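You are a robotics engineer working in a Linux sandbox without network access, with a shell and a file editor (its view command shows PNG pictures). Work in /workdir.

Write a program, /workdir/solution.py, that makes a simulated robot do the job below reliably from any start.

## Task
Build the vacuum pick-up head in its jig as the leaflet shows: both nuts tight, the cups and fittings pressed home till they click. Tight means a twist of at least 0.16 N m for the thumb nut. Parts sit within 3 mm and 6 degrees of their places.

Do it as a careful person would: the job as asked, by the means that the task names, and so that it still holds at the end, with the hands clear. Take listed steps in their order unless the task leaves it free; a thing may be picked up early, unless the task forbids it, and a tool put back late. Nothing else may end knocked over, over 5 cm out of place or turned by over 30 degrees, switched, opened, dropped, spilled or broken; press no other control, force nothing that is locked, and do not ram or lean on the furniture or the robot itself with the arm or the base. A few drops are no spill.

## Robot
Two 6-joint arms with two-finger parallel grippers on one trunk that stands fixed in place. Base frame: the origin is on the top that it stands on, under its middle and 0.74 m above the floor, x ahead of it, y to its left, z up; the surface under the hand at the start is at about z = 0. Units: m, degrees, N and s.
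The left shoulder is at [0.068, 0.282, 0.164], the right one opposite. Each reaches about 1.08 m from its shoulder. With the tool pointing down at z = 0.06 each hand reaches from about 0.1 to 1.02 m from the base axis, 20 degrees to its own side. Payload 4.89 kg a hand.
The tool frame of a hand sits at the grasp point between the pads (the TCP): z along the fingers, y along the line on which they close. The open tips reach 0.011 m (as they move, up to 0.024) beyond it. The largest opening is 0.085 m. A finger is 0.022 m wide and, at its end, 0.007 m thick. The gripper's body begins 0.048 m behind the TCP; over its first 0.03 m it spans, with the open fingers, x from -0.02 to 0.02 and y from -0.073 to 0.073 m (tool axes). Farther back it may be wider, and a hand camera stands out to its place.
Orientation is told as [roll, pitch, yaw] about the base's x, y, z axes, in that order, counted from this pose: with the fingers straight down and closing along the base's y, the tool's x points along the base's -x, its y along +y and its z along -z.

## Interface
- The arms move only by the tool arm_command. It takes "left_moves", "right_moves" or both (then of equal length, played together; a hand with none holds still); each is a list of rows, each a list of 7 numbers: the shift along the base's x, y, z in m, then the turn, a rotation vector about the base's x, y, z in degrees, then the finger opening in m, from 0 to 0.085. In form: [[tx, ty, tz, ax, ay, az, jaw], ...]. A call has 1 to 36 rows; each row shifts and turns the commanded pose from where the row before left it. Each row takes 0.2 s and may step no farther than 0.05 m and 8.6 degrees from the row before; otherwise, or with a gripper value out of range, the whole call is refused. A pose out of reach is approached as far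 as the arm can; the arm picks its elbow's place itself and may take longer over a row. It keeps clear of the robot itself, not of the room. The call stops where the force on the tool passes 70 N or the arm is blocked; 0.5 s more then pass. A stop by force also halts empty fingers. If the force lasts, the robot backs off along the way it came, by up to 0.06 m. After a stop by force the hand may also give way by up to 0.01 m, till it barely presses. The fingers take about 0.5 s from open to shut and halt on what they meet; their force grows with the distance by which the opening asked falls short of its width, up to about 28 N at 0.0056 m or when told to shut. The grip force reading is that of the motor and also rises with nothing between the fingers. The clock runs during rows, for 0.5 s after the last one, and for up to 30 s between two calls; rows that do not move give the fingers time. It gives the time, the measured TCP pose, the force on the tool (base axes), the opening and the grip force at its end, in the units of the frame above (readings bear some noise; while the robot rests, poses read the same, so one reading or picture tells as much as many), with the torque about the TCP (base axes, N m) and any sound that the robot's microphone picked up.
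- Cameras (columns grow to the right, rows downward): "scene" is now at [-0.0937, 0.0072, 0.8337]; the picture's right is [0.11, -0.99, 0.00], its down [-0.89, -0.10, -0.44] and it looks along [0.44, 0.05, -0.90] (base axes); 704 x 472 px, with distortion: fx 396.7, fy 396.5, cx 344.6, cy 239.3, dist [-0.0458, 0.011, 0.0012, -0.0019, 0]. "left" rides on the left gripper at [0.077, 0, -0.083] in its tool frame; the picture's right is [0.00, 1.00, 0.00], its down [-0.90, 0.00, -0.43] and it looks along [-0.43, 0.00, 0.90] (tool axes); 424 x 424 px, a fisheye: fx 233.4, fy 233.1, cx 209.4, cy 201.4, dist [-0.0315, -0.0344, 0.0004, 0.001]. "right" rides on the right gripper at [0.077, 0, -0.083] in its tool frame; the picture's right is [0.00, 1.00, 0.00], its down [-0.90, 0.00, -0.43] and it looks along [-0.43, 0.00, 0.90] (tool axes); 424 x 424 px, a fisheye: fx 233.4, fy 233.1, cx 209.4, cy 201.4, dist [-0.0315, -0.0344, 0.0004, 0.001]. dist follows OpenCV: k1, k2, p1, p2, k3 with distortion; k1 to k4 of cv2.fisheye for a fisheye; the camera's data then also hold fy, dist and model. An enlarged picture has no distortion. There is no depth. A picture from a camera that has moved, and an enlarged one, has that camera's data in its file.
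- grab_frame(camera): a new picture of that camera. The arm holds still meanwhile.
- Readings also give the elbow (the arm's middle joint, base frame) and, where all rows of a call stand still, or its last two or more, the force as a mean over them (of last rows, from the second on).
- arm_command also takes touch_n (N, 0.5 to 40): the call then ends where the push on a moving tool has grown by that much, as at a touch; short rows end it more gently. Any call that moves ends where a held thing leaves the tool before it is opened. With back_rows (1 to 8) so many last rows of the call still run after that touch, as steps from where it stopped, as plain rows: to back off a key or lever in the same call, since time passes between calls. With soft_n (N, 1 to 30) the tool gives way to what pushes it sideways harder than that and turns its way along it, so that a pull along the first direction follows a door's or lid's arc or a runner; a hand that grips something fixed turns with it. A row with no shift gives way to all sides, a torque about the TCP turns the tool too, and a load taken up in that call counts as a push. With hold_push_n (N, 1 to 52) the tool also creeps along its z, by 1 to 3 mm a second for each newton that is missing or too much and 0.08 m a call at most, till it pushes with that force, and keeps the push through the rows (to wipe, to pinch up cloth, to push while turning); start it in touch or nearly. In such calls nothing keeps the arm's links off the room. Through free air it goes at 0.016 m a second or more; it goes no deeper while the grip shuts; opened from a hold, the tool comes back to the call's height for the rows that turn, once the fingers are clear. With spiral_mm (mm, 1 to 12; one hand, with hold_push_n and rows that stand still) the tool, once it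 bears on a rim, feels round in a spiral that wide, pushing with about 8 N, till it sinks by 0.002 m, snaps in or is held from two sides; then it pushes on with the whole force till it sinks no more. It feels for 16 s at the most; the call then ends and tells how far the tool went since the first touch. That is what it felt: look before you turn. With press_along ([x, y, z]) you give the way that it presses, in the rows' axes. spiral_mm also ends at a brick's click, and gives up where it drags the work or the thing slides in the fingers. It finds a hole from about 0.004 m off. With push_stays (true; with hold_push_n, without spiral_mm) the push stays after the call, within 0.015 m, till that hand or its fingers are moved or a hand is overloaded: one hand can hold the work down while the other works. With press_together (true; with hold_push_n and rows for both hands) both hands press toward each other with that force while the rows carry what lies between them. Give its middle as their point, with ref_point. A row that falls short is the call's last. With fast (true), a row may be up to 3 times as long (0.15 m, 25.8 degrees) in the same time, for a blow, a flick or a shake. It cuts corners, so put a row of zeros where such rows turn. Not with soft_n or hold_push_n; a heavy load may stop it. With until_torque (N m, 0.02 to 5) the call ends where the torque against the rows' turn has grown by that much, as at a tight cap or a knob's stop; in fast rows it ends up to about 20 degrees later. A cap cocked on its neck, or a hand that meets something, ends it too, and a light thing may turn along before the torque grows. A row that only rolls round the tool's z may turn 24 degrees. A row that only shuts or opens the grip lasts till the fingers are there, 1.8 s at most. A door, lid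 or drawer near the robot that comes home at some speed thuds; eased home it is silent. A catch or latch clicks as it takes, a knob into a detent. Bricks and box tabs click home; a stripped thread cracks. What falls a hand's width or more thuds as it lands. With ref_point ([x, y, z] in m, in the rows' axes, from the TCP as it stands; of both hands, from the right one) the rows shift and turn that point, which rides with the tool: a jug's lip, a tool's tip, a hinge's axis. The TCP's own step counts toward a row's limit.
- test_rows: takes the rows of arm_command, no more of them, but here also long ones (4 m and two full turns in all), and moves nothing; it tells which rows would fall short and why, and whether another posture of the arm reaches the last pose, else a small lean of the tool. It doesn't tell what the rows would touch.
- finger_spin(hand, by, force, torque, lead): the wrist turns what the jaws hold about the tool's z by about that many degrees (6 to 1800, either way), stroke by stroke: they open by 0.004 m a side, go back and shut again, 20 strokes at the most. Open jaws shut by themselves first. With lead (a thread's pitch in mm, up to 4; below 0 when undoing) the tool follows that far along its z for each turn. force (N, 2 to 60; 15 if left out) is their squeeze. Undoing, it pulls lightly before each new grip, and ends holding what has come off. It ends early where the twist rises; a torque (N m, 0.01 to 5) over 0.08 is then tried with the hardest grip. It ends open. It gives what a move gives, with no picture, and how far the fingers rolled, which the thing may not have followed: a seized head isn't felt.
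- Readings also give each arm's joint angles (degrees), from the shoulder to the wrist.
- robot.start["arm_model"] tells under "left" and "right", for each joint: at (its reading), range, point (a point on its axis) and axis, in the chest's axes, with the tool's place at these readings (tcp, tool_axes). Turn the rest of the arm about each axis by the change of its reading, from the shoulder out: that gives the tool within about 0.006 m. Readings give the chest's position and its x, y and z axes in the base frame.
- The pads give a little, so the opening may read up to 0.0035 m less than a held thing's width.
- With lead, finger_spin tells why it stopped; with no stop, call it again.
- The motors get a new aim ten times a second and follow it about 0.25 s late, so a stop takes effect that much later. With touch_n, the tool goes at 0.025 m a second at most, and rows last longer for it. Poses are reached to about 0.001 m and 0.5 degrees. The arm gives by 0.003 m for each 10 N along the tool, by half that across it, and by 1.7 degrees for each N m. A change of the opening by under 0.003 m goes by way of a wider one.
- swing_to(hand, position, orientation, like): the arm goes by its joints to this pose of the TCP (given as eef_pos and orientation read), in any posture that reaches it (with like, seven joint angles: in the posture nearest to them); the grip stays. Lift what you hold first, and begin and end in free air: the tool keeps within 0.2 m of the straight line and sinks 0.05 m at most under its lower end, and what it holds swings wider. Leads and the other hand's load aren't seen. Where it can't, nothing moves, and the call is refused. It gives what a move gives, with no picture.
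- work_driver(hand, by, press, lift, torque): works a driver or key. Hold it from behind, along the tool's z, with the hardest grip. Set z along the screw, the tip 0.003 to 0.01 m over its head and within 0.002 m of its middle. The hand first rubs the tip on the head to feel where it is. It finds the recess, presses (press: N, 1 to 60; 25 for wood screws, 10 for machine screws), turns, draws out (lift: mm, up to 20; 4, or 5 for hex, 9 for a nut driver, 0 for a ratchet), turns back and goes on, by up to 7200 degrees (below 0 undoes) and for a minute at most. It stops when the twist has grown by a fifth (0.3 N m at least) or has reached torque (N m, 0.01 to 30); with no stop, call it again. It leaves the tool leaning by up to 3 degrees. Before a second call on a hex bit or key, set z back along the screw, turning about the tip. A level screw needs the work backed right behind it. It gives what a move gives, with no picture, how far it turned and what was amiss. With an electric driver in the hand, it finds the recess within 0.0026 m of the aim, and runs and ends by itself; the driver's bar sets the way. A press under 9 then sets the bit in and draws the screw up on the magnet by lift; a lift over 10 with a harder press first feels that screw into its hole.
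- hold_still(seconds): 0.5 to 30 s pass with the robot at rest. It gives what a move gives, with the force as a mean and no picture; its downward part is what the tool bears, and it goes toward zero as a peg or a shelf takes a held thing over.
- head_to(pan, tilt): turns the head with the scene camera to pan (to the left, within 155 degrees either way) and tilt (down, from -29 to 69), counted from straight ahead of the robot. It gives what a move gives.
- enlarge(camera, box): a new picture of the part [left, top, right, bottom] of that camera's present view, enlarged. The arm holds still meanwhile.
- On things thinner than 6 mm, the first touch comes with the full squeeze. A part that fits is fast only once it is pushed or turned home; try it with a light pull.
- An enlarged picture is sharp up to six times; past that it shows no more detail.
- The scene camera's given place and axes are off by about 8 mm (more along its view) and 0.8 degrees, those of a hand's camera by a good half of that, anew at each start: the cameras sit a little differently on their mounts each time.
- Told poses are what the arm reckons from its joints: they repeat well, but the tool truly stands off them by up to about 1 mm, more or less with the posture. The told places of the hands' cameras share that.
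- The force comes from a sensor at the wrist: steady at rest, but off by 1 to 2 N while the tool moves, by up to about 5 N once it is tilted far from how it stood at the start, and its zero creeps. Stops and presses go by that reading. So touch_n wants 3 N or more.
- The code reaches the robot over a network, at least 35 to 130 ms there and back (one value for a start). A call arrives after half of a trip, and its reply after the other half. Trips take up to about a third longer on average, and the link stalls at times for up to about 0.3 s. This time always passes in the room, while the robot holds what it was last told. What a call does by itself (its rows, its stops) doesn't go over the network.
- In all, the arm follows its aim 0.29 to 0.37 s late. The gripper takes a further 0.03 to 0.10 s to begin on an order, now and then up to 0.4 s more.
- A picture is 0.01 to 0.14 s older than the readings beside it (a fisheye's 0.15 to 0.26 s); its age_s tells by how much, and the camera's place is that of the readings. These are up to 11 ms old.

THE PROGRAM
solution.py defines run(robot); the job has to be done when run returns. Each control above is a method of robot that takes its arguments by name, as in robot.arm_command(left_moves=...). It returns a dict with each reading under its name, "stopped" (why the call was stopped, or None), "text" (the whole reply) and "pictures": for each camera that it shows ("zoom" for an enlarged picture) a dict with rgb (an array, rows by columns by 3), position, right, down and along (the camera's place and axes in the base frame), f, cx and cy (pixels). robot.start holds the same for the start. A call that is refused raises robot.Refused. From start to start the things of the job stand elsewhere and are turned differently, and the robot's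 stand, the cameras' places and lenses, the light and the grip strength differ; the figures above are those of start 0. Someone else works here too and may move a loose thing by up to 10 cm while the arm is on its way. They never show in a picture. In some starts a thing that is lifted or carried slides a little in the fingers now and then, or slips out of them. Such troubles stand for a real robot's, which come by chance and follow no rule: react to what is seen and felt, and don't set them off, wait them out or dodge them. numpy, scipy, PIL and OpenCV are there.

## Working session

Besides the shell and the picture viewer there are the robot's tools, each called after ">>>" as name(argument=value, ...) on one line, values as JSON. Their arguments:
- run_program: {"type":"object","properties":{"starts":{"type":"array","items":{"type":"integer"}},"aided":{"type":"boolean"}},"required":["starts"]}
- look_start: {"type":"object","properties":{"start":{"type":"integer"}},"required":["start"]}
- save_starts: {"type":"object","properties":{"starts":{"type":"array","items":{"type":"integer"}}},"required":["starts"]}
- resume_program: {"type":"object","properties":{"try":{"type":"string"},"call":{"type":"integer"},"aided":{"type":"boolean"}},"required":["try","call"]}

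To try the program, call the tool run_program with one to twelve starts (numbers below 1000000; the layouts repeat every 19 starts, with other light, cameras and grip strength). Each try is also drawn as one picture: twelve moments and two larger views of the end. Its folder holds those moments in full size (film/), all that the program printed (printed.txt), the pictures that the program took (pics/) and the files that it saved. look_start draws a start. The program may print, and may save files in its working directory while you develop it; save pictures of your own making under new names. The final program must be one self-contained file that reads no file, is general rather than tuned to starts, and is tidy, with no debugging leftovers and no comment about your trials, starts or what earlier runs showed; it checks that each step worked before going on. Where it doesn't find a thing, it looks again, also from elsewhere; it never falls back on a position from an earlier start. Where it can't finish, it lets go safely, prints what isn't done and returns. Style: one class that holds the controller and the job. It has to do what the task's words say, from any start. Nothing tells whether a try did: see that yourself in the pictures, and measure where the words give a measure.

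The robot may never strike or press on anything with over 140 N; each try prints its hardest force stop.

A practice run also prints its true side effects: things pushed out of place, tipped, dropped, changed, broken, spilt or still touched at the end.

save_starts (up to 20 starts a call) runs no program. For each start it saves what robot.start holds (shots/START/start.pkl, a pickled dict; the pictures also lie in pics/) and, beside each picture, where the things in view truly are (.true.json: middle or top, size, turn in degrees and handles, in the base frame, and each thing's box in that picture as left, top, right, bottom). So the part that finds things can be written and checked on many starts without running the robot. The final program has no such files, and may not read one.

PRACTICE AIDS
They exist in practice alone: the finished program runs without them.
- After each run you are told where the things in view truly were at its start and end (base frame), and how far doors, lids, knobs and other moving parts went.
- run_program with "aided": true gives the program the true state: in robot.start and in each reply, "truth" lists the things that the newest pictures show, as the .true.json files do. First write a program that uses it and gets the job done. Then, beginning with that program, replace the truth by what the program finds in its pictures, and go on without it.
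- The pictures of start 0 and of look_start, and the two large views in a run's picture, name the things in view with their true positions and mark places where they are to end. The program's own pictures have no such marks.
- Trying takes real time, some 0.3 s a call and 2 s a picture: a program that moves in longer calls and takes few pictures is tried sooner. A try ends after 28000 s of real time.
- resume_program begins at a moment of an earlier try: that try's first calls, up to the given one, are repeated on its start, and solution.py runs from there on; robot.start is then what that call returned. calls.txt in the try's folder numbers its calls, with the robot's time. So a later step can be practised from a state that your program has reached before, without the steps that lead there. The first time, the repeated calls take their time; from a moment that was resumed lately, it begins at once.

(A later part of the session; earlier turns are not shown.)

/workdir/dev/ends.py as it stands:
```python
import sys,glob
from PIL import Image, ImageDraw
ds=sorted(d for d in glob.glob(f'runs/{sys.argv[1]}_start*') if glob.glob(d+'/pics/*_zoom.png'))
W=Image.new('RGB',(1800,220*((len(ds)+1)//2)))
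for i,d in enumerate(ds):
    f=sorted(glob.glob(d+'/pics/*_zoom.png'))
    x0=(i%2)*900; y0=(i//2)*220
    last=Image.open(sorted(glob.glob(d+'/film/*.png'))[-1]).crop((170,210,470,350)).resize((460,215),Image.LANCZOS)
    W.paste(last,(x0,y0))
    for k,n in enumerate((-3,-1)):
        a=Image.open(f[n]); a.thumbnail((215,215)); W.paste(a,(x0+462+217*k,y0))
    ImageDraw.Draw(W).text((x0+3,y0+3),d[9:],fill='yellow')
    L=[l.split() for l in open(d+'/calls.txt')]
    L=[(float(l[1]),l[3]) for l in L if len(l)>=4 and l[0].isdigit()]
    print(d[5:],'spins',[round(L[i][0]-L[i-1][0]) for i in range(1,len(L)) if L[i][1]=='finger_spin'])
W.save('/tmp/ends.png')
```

>>> run_program(starts=[83,67,68,69,70,71,72,73,74,75])

```text
start 83: the program ran to its end; ended at 1006 s after 432 calls; force stops 0; side effects: none; picture: runs/032_start83/film.png
truly, at the start (base frame, m): vacuum manifold middle [0.43, 0.239, 0.021], turned -89.0 degrees; cover plate middle [0.462, -0.146, 0.017], turned -90.0 degrees; cup stem middle [0.163, 0.279, 0.028], turned -92.0 degrees; stem buffer middle [0.109, 0.235, 0.018], turned -92.0 degrees; cup stem middle [0.161, 0.233, 0.028], turned -92.0 degrees; stem buffer middle [0.108, 0.189, 0.018], turned -92.0 degrees; cup stem middle [0.16, 0.187, 0.028], turned -92.0 degrees; stem buffer middle [0.106, 0.143, 0.018], turned -92.0 degrees; cup stem middle [0.158, 0.141, 0.028], turned -92.0 degrees; suction cup middle [0.215, -0.168, 0.022], turned -107.0 degrees; suction cup middle [0.202, -0.212, 0.022], turned -107.0 degrees; suction cup middle [0.189, -0.256, 0.022], turned -107.0 degrees; suction cup middle [0.176, -0.3, 0.022], turned -107.0 degrees; air fitting middle [0.239, -0.271, 0.021], turned -107.0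 degrees; air fitting middle [0.265, -0.183, 0.021], turned -107.0 degrees; vacuum sensor middle [0.226, -0.315, 0.027], turned -107.0 degrees
truly, at the end (base frame, m): vacuum manifold middle [0.237, 0.035, 0.029], turned -90.0 degrees; cover plate middle [0.224, 0.035, 0.037], turned -90.0 degrees; cup stem middle [0.225, -0.025, 0.046], turned 139.0 degrees; cup stem middle [0.225, 0.016, 0.046], turned -89.0 degrees; suction cup middle [0.225, 0.016, 0.068], turned -104.0 degrees; suction cup middle [0.225, 0.056, 0.068], turned -104.0 degrees; suction cup middle [0.225, -0.025, 0.068], turned -105.0 degrees; suction cup middle [0.225, 0.095, 0.068], turned 31.0 degrees; air fitting middle [0.254, 0.089, 0.041], turned -90.0 degrees; air fitting middle [0.254, 0.053, 0.041], turned -90.0 degrees; vacuum sensor middle [0.254, 0.017, 0.047], turned -105.0 degrees; exhaust silencer middle [0.254, -0.019, 0.047], turned -90.0 degrees; thumb nut middle [0.225, 0.135, 0.047], turned -127.0 degrees; thumb nut middle [0.225, -0.065, 0.047], turned -146.0 degrees; fitting board middle [0.22, -0.241, 0.007], turned -106.0 degrees; stem board middle [0.135, 0.211, 0.007], turned -92.0 degrees
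The pick-up head is built.

start 67: the program ran to its end; ended at 1032 s after 471 calls; force stops 0; side effects: none; picture: runs/032_start67/film.png
truly, at the start (base frame, m): vacuum manifold middle [0.425, 0.27, 0.021], turned -121.0 degrees; cover plate middle [0.358, -0.146, 0.017], turned -114.0 degrees; stem buffer middle [0.12, 0.329, 0.018], turned -79.0 degrees; cup stem middle [0.171, 0.339, 0.028], turned -79.0 degrees; stem buffer middle [0.129, 0.284, 0.018], turned -79.0 degrees; cup stem middle [0.18, 0.294, 0.028], turned -79.0 degrees; stem buffer middle [0.138, 0.239, 0.018], turned -79.0 degrees; cup stem middle [0.189, 0.249, 0.028], turned -79.0 degrees; stem buffer middle [0.147, 0.194, 0.018], turned -79.0 degrees; cup stem middle [0.198, 0.204, 0.028], turned -79.0 degrees; suction cup middle [0.109, -0.045, 0.022], turned -91.0 degrees; suction cup middle [0.108, -0.091, 0.022], turned -91.0 degrees; suction cup middle [0.107, -0.137, 0.022], turned -91.0 degrees; suction cup middle [0.106, -0.183, 0.022], turned -91.0 degrees; air fitting middle [0.159, -0.138, 0.021], turned -91.0 degrees; air fitting middle [0.161, -0.046, 0.021], turned -91.0 degrees
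truly, at the end (base frame, m): vacuum manifold middle [0.237, 0.035, 0.029], turned -90.0 degrees; cover plate middle [0.225, 0.035, 0.037], turned -90.0 degrees; cup stem middle [0.225, -0.026, 0.046], turned 136.0 degrees; cup stem middle [0.225, 0.054, 0.046], turned 149.0 degrees; stem buffer middle [0.225, 0.055, 0.02], turned -79.0 degrees; cup stem middle [0.225, 0.095, 0.046], turned -77.0 degrees; stem buffer middle [0.225, 0.014, 0.02], turned -79.0 degrees; cup stem middle [0.225, 0.014, 0.046], turned -76.0 degrees; suction cup middle [0.225, 0.095, 0.068], turned 120.0 degrees; suction cup middle [0.225, 0.014, 0.068], turned 113.0 degrees; suction cup middle [0.225, 0.054, 0.068], turned 135.0 degrees; suction cup middle [0.225, -0.026, 0.068], turned -90.0 degrees; air fitting middle [0.254, 0.089, 0.041], turned -90.0 degrees; air fitting middle [0.254, 0.053, 0.041], turned 90.0 degrees; vacuum sensor middle [0.254, 0.017, 0.047], turned -90.0 degrees; exhaust silencer middle [0.254, -0.019, 0.047], turned 120.0 degrees
nut: it slipped out of the fingers
The pick-up head is built.

start 68: the program ran to its end; ended at 1168 s after 537 calls; force stops 0; side effects: none; picture: runs/032_start68/film.png
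truly, at the start (base frame, m): vacuum manifold middle [0.456, 0.171, 0.021], turned -104.0 degrees; cover plate middle [0.408, -0.228, 0.017], turned -104.0 degrees; stem buffer middle [0.289, 0.422, 0.018], turned -126.0 degrees; cup stem middle [0.331, 0.391, 0.028], turned -126.0 degrees; stem buffer middle [0.262, 0.384, 0.018], turned -126.0 degrees; cup stem middle [0.304, 0.354, 0.028], turned -126.0 degrees; stem buffer middle [0.234, 0.347, 0.018], turned -126.0 degrees; cup stem middle [0.276, 0.317, 0.028], turned -126.0 degrees; stem buffer middle [0.207, 0.31, 0.018], turned -126.0 degrees; cup stem middle [0.249, 0.28, 0.028], turned -126.0 degrees; suction cup middle [0.088, -0.141, 0.022], turned -55.0 degrees; suction cup middle [0.115, -0.178, 0.022], turned -55.0 degrees; suction cup middle [0.141, -0.216, 0.022], turned -55.0 degrees; suction cup middle [0.168, -0.254, 0.022], turned -55.0 degrees; air fitting middle [0.184, -0.186, 0.021], turned -55.0 degrees; air fitting middle [0.131, -0.111, 0.021], turned -55.0 degrees
truly, at the end (base frame, m): vacuum manifold middle [0.237, 0.035, 0.029], turned -90.0 degrees; cover plate middle [0.225, 0.035, 0.037], turned -90.0 degrees; stem buffer middle [0.225, -0.025, 0.02], turned -124.0 degrees; cup stem middle [0.226, -0.025, 0.046], turned -121.0 degrees; stem buffer middle [0.225, 0.015, 0.02], turned -122.0 degrees; cup stem middle [0.226, 0.015, 0.046], turned -121.0 degrees; stem buffer middle [0.225, 0.055, 0.02], turned 75.0 degrees; cup stem middle [0.225, 0.055, 0.046], turned -121.0 degrees; stem buffer middle [0.225, 0.095, 0.02], turned 89.0 degrees; cup stem middle [0.225, 0.095, 0.046], turned -121.0 degrees; suction cup middle [0.225, 0.095, 0.068], turned 180.0 degrees; suction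 cup middle [0.225, 0.055, 0.068], turned -59.0 degrees; suction cup middle [0.226, 0.015, 0.068], turned -60.0 degrees; suction cup middle [0.226, -0.025, 0.068], turned -60.0 degrees; air fitting middle [0.254, 0.089, 0.041], turned -30.0 degrees; air fitting middle [0.254, 0.053, 0.041], turned 149.0 degrees
The pick-up head is built.

start 69: the program ran to its end; ended at 1023 s after 445 calls; force stops 0; side effects: none; picture: runs/032_start69/film.png
truly, at the start (base frame, m): vacuum manifold middle [0.478, 0.236, 0.021], turned -89.0 degrees; cover plate middle [0.442, -0.093, 0.017], turned -73.0 degrees; stem buffer middle [0.267, 0.382, 0.018], turned -87.0 degrees; cup stem middle [0.319, 0.384, 0.028], turned -87.0 degrees; stem buffer middle [0.269, 0.336, 0.018], turned -87.0 degrees; cup stem middle [0.321, 0.338, 0.028], turned -87.0 degrees; stem buffer middle [0.271, 0.29, 0.018], turned -87.0 degrees; cup stem middle [0.323, 0.292, 0.028], turned -87.0 degrees; stem buffer middle [0.274, 0.244, 0.018], turned -87.0 degrees; cup stem middle [0.325, 0.246, 0.028], turned -87.0 degrees; suction cup middle [0.11, -0.181, 0.022], turned -78.0 degrees; suction cup middle [0.119, -0.226, 0.022], turned -78.0 degrees; suction cup middle [0.129, -0.271, 0.022], turned -78.0 degrees; suction cup middle [0.139, -0.316, 0.022], turned -78.0 degrees; air fitting middle [0.18, -0.26, 0.021], turned -78.0 degrees; air fitting middle [0.161, -0.17, 0.021], turned -78.0 degrees
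truly, at the end (base frame, m): vacuum manifold middle [0.237, 0.035, 0.029], turned -90.0 degrees; cover plate middle [0.226, 0.036, 0.037], turned -90.0 degrees; stem buffer middle [0.225, -0.025, 0.02], turned -88.0 degrees; cup stem middle [0.225, -0.025, 0.046], turned -87.0 degrees; stem buffer middle [0.225, 0.016, 0.02], turned -87.0 degrees; cup stem middle [0.226, 0.095, 0.046], turned -91.0 degrees; stem buffer middle [0.226, 0.095, 0.02], turned -90.0 degrees; cup stem middle [0.225, 0.016, 0.046], turned -90.0 degrees; stem buffer middle [0.226, 0.055, 0.02], turned -91.0 degrees; cup stem middle [0.226, 0.055, 0.046], turned -90.0 degrees; suction cup middle [0.226, 0.055, 0.068], turned -76.0 degrees; suction cup middle [0.226, 0.095, 0.068], turned -76.0 degrees; suction cup middle [0.225, 0.016, 0.068], turned 45.0 degrees; suction cup middle [0.225, -0.025, 0.068], turned 45.0 degrees; air fitting middle [0.254, 0.089, 0.041], turned -90.0 degrees; air fitting middle [0.254, 0.053, 0.041], turned -90.0 degrees
The pick-up head is built.

start 70: the program ran to its end; ended at 1166 s after 502 calls; force stops 0; side effects: none; picture: runs/032_start70/film.png
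truly, at the start (base frame, m): vacuum manifold middle [0.47, 0.262, 0.021], turned -85.0 degrees; cover plate middle [0.461, -0.172, 0.017], turned -76.0 degrees; stem buffer middle [0.222, 0.409, 0.018], turned -107.0 degrees; cup stem middle [0.272, 0.394, 0.028], turned -107.0 degrees; stem buffer middle [0.208, 0.365, 0.018], turned -107.0 degrees; cup stem middle [0.258, 0.35, 0.028], turned -107.0 degrees; stem buffer middle [0.195, 0.321, 0.018], turned -107.0 degrees; cup stem middle [0.245, 0.306, 0.028], turned -107.0 degrees; stem buffer middle [0.182, 0.277, 0.018], turned -107.0 degrees; cup stem middle [0.232, 0.262, 0.028], turned -107.0 degrees; suction cup middle [0.092, -0.051, 0.022], turned -81.0 degrees; suction cup middle [0.099, -0.096, 0.022], turned -81.0 degrees; suction cup middle [0.106, -0.141, 0.022], turned -81.0 degrees; suction cup middle [0.113, -0.187, 0.022], turned -81.0 degrees; air fitting middle [0.157, -0.133, 0.021], turned -81.0 degrees; air fitting middle [0.143, -0.042, 0.021], turned -81.0 degrees
truly, at the end (base frame, m): vacuum manifold middle [0.237, 0.035, 0.029], turned -90.0 degrees; cover plate middle [0.225, 0.035, 0.037], turned -90.0 degrees; stem buffer middle [0.225, -0.025, 0.02], turned 83.0 degrees; cup stem middle [0.225, 0.055, 0.046], turned -102.0 degrees; stem buffer middle [0.225, 0.055, 0.02], turned 86.0 degrees; cup stem middle [0.226, -0.025, 0.046], turned -100.0 degrees; stem buffer middle [0.225, 0.095, 0.02], turned 103.0 degrees; cup stem middle [0.225, 0.015, 0.046], turned -102.0 degrees; suction cup middle [0.225, 0.095, 0.068], turned 136.0 degrees; suction cup middle [0.225, 0.055, 0.068], turned 149.0 degrees; suction cup middle [0.225, 0.015, 0.068], turned 150.0 degrees; suction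 cup middle [0.226, -0.025, 0.068], turned -74.0 degrees; air fitting middle [0.254, 0.089, 0.041], turned -89.0 degrees; air fitting middle [0.254, 0.053, 0.041], turned 91.0 degrees; vacuum sensor middle [0.254, 0.017, 0.047], turned -75.0 degrees; exhaust silencer middle [0.254, -0.019, 0.047], turned 151.0 degrees
buffer: it is not where it was
The pick-up head is built.

start 71: the program ran to its end; ended at 979 s after 438 calls; force stops 0; side effects: none; picture: runs/032_start71/film.png
truly, at the start (base frame, m): vacuum manifold middle [0.415, 0.318, 0.021], turned -114.0 degrees; cover plate middle [0.364, -0.258, 0.017], turned -100.0 degrees; stem buffer middle [0.244, 0.363, 0.018], turned -105.0 degrees; cup stem middle [0.294, 0.35, 0.028], turned -105.0 degrees; stem buffer middle [0.232, 0.318, 0.018], turned -105.0 degrees; cup stem middle [0.283, 0.305, 0.028], turned -105.0 degrees; stem buffer middle [0.221, 0.274, 0.018], turned -105.0 degrees; cup stem middle [0.271, 0.261, 0.028], turned -105.0 degrees; stem buffer middle [0.209, 0.229, 0.018], turned -105.0 degrees; cup stem middle [0.259, 0.216, 0.028], turned -105.0 degrees; suction cup middle [0.15, -0.164, 0.022], turned -116.0 degrees; suction cup middle [0.129, -0.206, 0.022], turned -116.0 degrees; suction cup middle [0.109, -0.247, 0.022], turned -116.0 degrees; air fitting middle [0.156, -0.27, 0.021], turned -116.0 degrees; air fitting middle [0.196, -0.187, 0.021], turned -116.0 degrees; vacuum sensor middle [0.135, -0.311, 0.027], turned -116.0 degrees
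truly, at the end (base frame, m): vacuum manifold middle [0.237, 0.035, 0.029], turned -90.0 degrees; cover plate middle [0.225, 0.034, 0.037], turned -90.0 degrees; stem buffer middle [0.225, 0.014, 0.02], turned -100.0 degrees; cup stem middle [0.226, -0.026, 0.046], turned -104.0 degrees; stem buffer middle [0.226, -0.026, 0.02], turned -100.0 degrees; cup stem middle [0.225, 0.014, 0.046], turned -104.0 degrees; stem buffer middle [0.225, 0.054, 0.02], turned -100.0 degrees; cup stem middle [0.225, 0.054, 0.046], turned -104.0 degrees; stem buffer middle [0.225, 0.094, 0.02], turned -100.0 degrees; cup stem middle [0.225, 0.094, 0.046], turned -101.0 degrees; suction cup middle [0.225, 0.014, 0.068], turned -120.0 degrees; suction cup middle [0.225, 0.094, 0.068], turned -120.0 degrees; suction cup middle [0.225, 0.054, 0.068], turned -13.0 degrees; suction cup middle [0.226, -0.026, 0.068], turned -14.0 degrees; air fitting middle [0.254, 0.089, 0.041], turned 31.0 degrees; air fitting middle [0.254, 0.053, 0.041], turned -90.0 degrees
The pick-up head is built.

start 72: the program ran to its end; ended at 964 s after 445 calls; force stops 0; side effects: none; picture: runs/032_start72/film.png
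truly, at the start (base frame, m): vacuum manifold middle [0.407, 0.327, 0.021], turned -67.0 degrees; cover plate middle [0.372, -0.218, 0.017], turned -104.0 degrees; cup stem middle [0.151, 0.301, 0.028], turned -94.0 degrees; stem buffer middle [0.096, 0.259, 0.018], turned -94.0 degrees; cup stem middle [0.147, 0.255, 0.028], turned -94.0 degrees; stem buffer middle [0.092, 0.213, 0.018], turned -94.0 degrees; cup stem middle [0.144, 0.209, 0.028], turned -94.0 degrees; stem buffer middle [0.089, 0.167, 0.018], turned -94.0 degrees; cup stem middle [0.14, 0.163, 0.028], turned -94.0 degrees; suction cup middle [0.22, -0.14, 0.022], turned -96.0 degrees; suction cup middle [0.216, -0.186, 0.022], turned -96.0 degrees; suction cup middle [0.211, -0.232, 0.022], turned -96.0 degrees; suction cup middle [0.206, -0.278, 0.022], turned -96.0 degrees; air fitting middle [0.263, -0.237, 0.021], turned -96.0 degrees; air fitting middle [0.272, -0.146, 0.021], turned -96.0 degrees; vacuum sensor middle [0.258, -0.283, 0.027], turned -96.0 degrees
truly, at the end (base frame, m): vacuum manifold middle [0.237, 0.035, 0.029], turned -90.0 degrees; cover plate middle [0.225, 0.035, 0.037], turned -90.0 degrees; cup stem middle [0.224, -0.025, 0.046], turned 134.0 degrees; cup stem middle [0.225, 0.015, 0.046], turned -90.0 degrees; suction cup middle [0.225, 0.015, 0.068], turned -89.0 degrees; suction cup middle [0.225, 0.095, 0.068], turned -90.0 degrees; suction cup middle [0.225, 0.055, 0.068], turned -89.0 degrees; suction cup middle [0.225, -0.025, 0.068], turned -89.0 degrees; air fitting middle [0.254, 0.089, 0.041], turned -91.0 degrees; air fitting middle [0.254, 0.053, 0.041], turned -90.0 degrees; vacuum sensor middle [0.254, 0.017, 0.047], turned -90.0 degrees;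 exhaust silencer middle [0.254, -0.019, 0.047], turned -90.0 degrees; thumb nut middle [0.225, 0.135, 0.047], turned -126.0 degrees; thumb nut middle [0.225, -0.065, 0.047], turned -114.0 degrees; fitting board middle [0.239, -0.212, 0.007], turned -96.0 degrees; plate rest middle [0.372, -0.218, 0.007], turned -104.0 degrees
The pick-up head is built.

start 73: the program ran to its end; ended at 1236 s after 565 calls; force stops 0; side effects: none; picture: runs/032_start73/film.png
truly, at the start (base frame, m): vacuum manifold middle [0.433, 0.255, 0.021], turned -65.0 degrees; cover plate middle [0.418, -0.183, 0.017], turned -82.0 degrees; stem buffer middle [0.199, 0.374, 0.018], turned -71.0 degrees; cup stem middle [0.248, 0.39, 0.028], turned -71.0 degrees; stem buffer middle [0.214, 0.33, 0.018], turned -71.0 degrees; cup stem middle [0.263, 0.347, 0.028], turned -71.0 degrees; stem buffer middle [0.229, 0.287, 0.018], turned -71.0 degrees; cup stem middle [0.278, 0.303, 0.028], turned -71.0 degrees; stem buffer middle [0.244, 0.243, 0.018], turned -71.0 degrees; cup stem middle [0.293, 0.26, 0.028], turned -71.0 degrees; suction cup middle [0.187, -0.203, 0.022], turned -97.0 degrees; suction cup middle [0.181, -0.249, 0.022], turned -97.0 degrees; suction cup middle [0.175, -0.294, 0.022], turned -97.0 degrees; suction cup middle [0.169, -0.34, 0.022], turned -97.0 degrees; air fitting middle [0.226, -0.301, 0.021], turned -97.0 degrees; air fitting middle [0.238, -0.21, 0.021], turned -97.0 degrees
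truly, at the end (base frame, m): vacuum manifold middle [0.237, 0.035, 0.029], turned -90.0 degrees; cover plate middle [0.225, 0.035, 0.037], turned -90.0 degrees; stem buffer middle [0.225, 0.055, 0.02], turned 135.0 degrees; cup stem middle [0.225, 0.015, 0.046], turned -76.0 degrees; stem buffer middle [0.225, -0.025, 0.02], turned 135.0 degrees; cup stem middle [0.225, -0.025, 0.046], turned -76.0 degrees; stem buffer middle [0.225, 0.015, 0.02], turned -67.0 degrees; cup stem middle [0.225, 0.055, 0.046], turned -76.0 degrees; stem buffer middle [0.225, 0.095, 0.02], turned -79.0 degrees; cup stem middle [0.225, 0.095, 0.046], turned -79.0 degrees; suction cup middle [0.225, 0.095, 0.068], turned -90.0 degrees; suction cup middle [0.225, 0.055, 0.068], turned -90.0 degrees; suction cup middle [0.225, -0.025, 0.068], turned 30.0 degrees; suction cup middle [0.225, 0.015, 0.068], turned 36.0 degrees; air fitting middle [0.254, 0.089, 0.041], turned -91.0 degrees; air fitting middle [0.254, 0.053, 0.041], turned -90.0 degrees
buffer: it has shifted in the fingers
buffer: it slipped out of the fingers
cover: it slipped out of the fingers
cup: it has shifted in the fingers
The pick-up head is built.

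start 74: the program ran to its end; ended at 1068 s after 454 calls; force stops 0; side effects: none; picture: runs/032_start74/film.png
truly, at the start (base frame, m): vacuum manifold middle [0.381, 0.306, 0.021], turned -96.0 degrees; cover plate middle [0.371, -0.189, 0.017], turned -83.0 degrees; cup stem middle [0.224, 0.412, 0.028], turned -69.0 degrees; stem buffer middle [0.192, 0.351, 0.018], turned -69.0 degrees; cup stem middle [0.241, 0.369, 0.028], turned -69.0 degrees; stem buffer middle [0.209, 0.308, 0.018], turned -69.0 degrees; cup stem middle [0.257, 0.326, 0.028], turned -69.0 degrees; stem buffer middle [0.225, 0.265, 0.018], turned -69.0 degrees; cup stem middle [0.274, 0.283, 0.028], turned -69.0 degrees; suction cup middle [0.204, -0.137, 0.022], turned -124.0 degrees; suction cup middle [0.178, -0.175, 0.022], turned -124.0 degrees; suction cup middle [0.152, -0.213, 0.022], turned -124.0 degrees; suction cup middle [0.126, -0.251, 0.022], turned -124.0 degrees; air fitting middle [0.195, -0.242, 0.021], turned -124.0 degrees; air fitting middle [0.247, -0.166, 0.021], turned -124.0 degrees; vacuum sensor middle [0.169, -0.28, 0.027], turned -124.0 degrees
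truly, at the end (base frame, m): vacuum manifold middle [0.237, 0.035, 0.029], turned -90.0 degrees; cover plate middle [0.225, 0.036, 0.037], turned -90.0 degrees; cup stem middle [0.226, -0.025, 0.046], turned 126.0 degrees; stem buffer middle [0.225, 0.015, 0.02], turned 136.0 degrees; cup stem middle [0.226, 0.055, 0.046], turned 120.0 degrees; stem buffer middle [0.225, 0.055, 0.02], turned 147.0 degrees; cup stem middle [0.225, 0.015, 0.046], turned -75.0 degrees; stem buffer middle [0.225, 0.095, 0.02], turned -79.0 degrees; cup stem middle [0.225, 0.095, 0.046], turned -76.0 degrees; suction cup middle [0.225, 0.015, 0.068], turned -121.0 degrees; suction cup middle [0.225, 0.095, 0.068], turned -122.0 degrees; suction cup middle [0.226, -0.025, 0.068], turned -120.0 degrees; suction cup middle [0.226, 0.055, 0.068], turned -14.0 degrees; air fitting middle [0.254, 0.089, 0.041], turned -149.0 degrees; air fitting middle [0.254, 0.053, 0.041], turned -150.0 degrees; vacuum sensor middle [0.254, 0.017, 0.047], turned 0.0 degrees
The pick-up head is built.

start 75: the program ran to its end; ended at 1046 s after 446 calls; force stops 0; side effects: none; picture: runs/032_start75/film.png
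truly, at the start (base frame, m): vacuum manifold middle [0.39, 0.328, 0.021], turned -97.0 degrees; cover plate middle [0.396, -0.228, 0.017], turned -67.0 degrees; stem buffer middle [0.19, 0.386, 0.018], turned -82.0 degrees; cup stem middle [0.241, 0.393, 0.028], turned -82.0 degrees; stem buffer middle [0.196, 0.34, 0.018], turned -82.0 degrees; cup stem middle [0.248, 0.348, 0.028], turned -82.0 degrees; stem buffer middle [0.203, 0.295, 0.018], turned -82.0 degrees; cup stem middle [0.254, 0.302, 0.028], turned -82.0 degrees; stem buffer middle [0.209, 0.249, 0.018], turned -82.0 degrees; cup stem middle [0.261, 0.257, 0.028], turned -82.0 degrees; suction cup middle [0.168, -0.159, 0.022], turned -113.0 degrees; suction cup middle [0.15, -0.201, 0.022], turned -113.0 degrees; suction cup middle [0.133, -0.244, 0.022], turned -113.0 degrees; suction cup middle [0.115, -0.286, 0.022], turned -113.0 degrees; air fitting middle [0.181, -0.264, 0.021], turned -113.0 degrees; air fitting middle [0.216, -0.179, 0.021], turned -113.0 degrees
truly, at the end (base frame, m): vacuum manifold middle [0.237, 0.035, 0.029], turned -90.0 degrees; cover plate middle [0.225, 0.035, 0.037], turned -90.0 degrees; stem buffer middle [0.226, -0.025, 0.02], turned 125.0 degrees; cup stem middle [0.226, 0.015, 0.046], turned 106.0 degrees; stem buffer middle [0.225, 0.015, 0.02], turned 135.0 degrees; cup stem middle [0.226, -0.025, 0.046], turned -76.0 degrees; stem buffer middle [0.225, 0.055, 0.02], turned -77.0 degrees; cup stem middle [0.225, 0.055, 0.046], turned -76.0 degrees; stem buffer middle [0.225, 0.095, 0.02], turned -74.0 degrees; cup stem middle [0.225, 0.095, 0.046], turned -75.0 degrees; suction cup middle [0.226, -0.025, 0.068], turned -120.0 degrees; suction cup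 middle [0.225, 0.055, 0.068], turned -120.0 degrees; suction cup middle [0.225, 0.095, 0.068], turned -120.0 degrees; suction cup middle [0.226, 0.015, 0.068], turned 0.0 degrees; air fitting middle [0.254, 0.089, 0.041], turned -90.0 degrees; air fitting middle [0.254, 0.053, 0.041], turned -90.0 degrees
The pick-up head is built.
```

```bash
cd /workdir; cmp solution.py main.py && cmp solution.py runs/032_start75/solution.py && cmp solution.py runs/030_start57/solution.py && echo "solution.py is the tried version"; sed -i 's/crop((170,210,470,350))/crop((170,150,470,290))/' dev/ends.py; python3 dev/ends.py 032; grep -H -v "is built" runs/03[02]_start*/printed.txt
```

```text
solution.py is the tried version
032_start67 spins [49, 49, 49, 12, 49, 50, 49, 12]
032_start68 spins [50, 51, 50, 12, 50, 51, 50, 13]
032_start69 spins [52, 52, 51, 12, 50, 52, 53, 12]
032_start70 spins [50, 51, 50, 13, 50, 50, 50, 12]
032_start71 spins [49, 50, 50, 23, 49, 50, 50, 12]
032_start72 spins [48, 50, 50, 12, 48, 48, 48, 15]
032_start73 spins [50, 50, 49, 12, 49, 48, 49, 12]
032_start74 spins [50, 50, 50, 15, 51, 49, 51, 13]
032_start75 spins [52, 52, 51, 14, 50, 50, 51, 13]
032_start83 spins [48, 48, 50, 12, 50, 49, 48, 12]
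runs/030_start59/printed.txt:nut: the fingers met something on their way down
runs/030_start61/printed.txt:cup: it has shifted in the fingers
runs/030_start62/printed.txt:manifold: it slipped out of the fingers
runs/030_start62/printed.txt:buffer: it slipped out of the fingers
runs/030_start65/printed.txt:cover: the fingers met something on their way down
runs/032_start67/printed.txt:nut: it slipped out of the fingers
runs/032_start70/printed.txt:buffer: it is not where it was
runs/032_start73/printed.txt:buffer: it has shifted in the fingers
runs/032_start73/printed.txt:buffer: it slipped out of the fingers
runs/032_start73/printed.txt:cover: it slipped out of the fingers
runs/032_start73/printed.txt:cup: it has shifted in the fingers
```

View /tmp/ends.png

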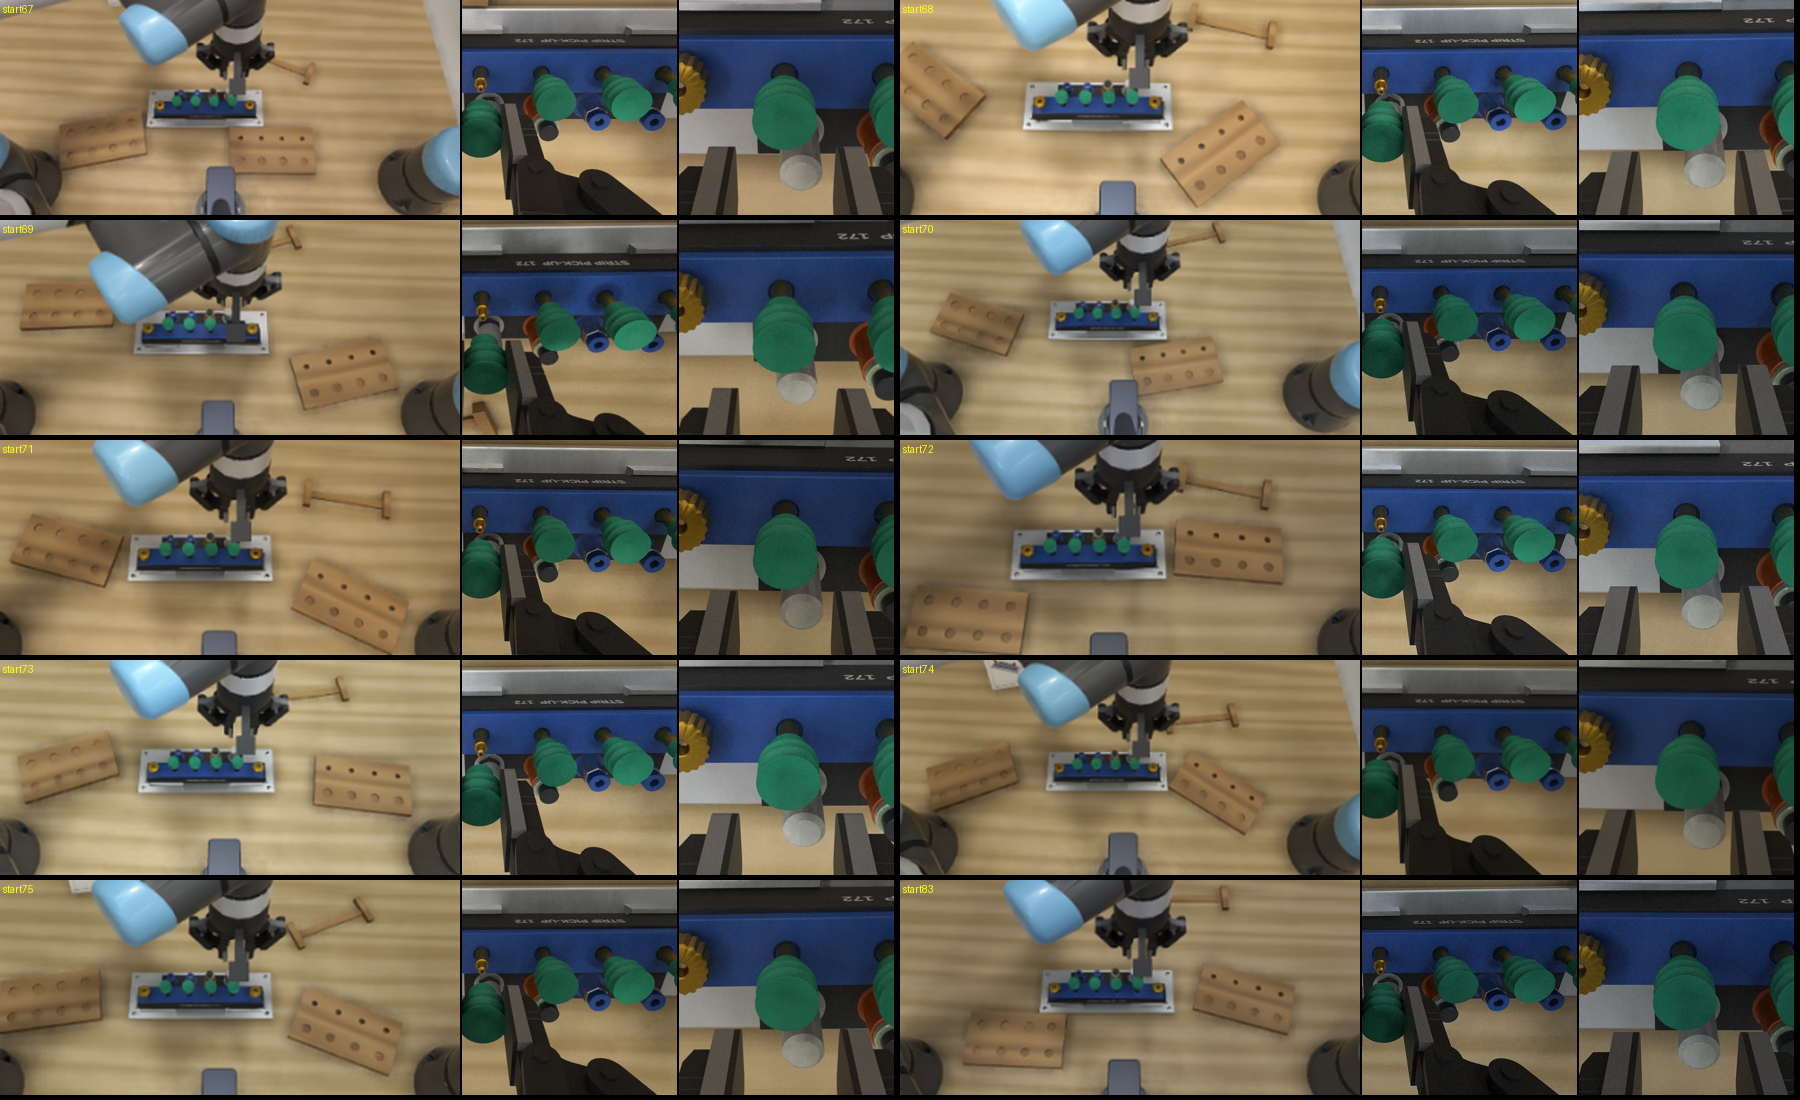

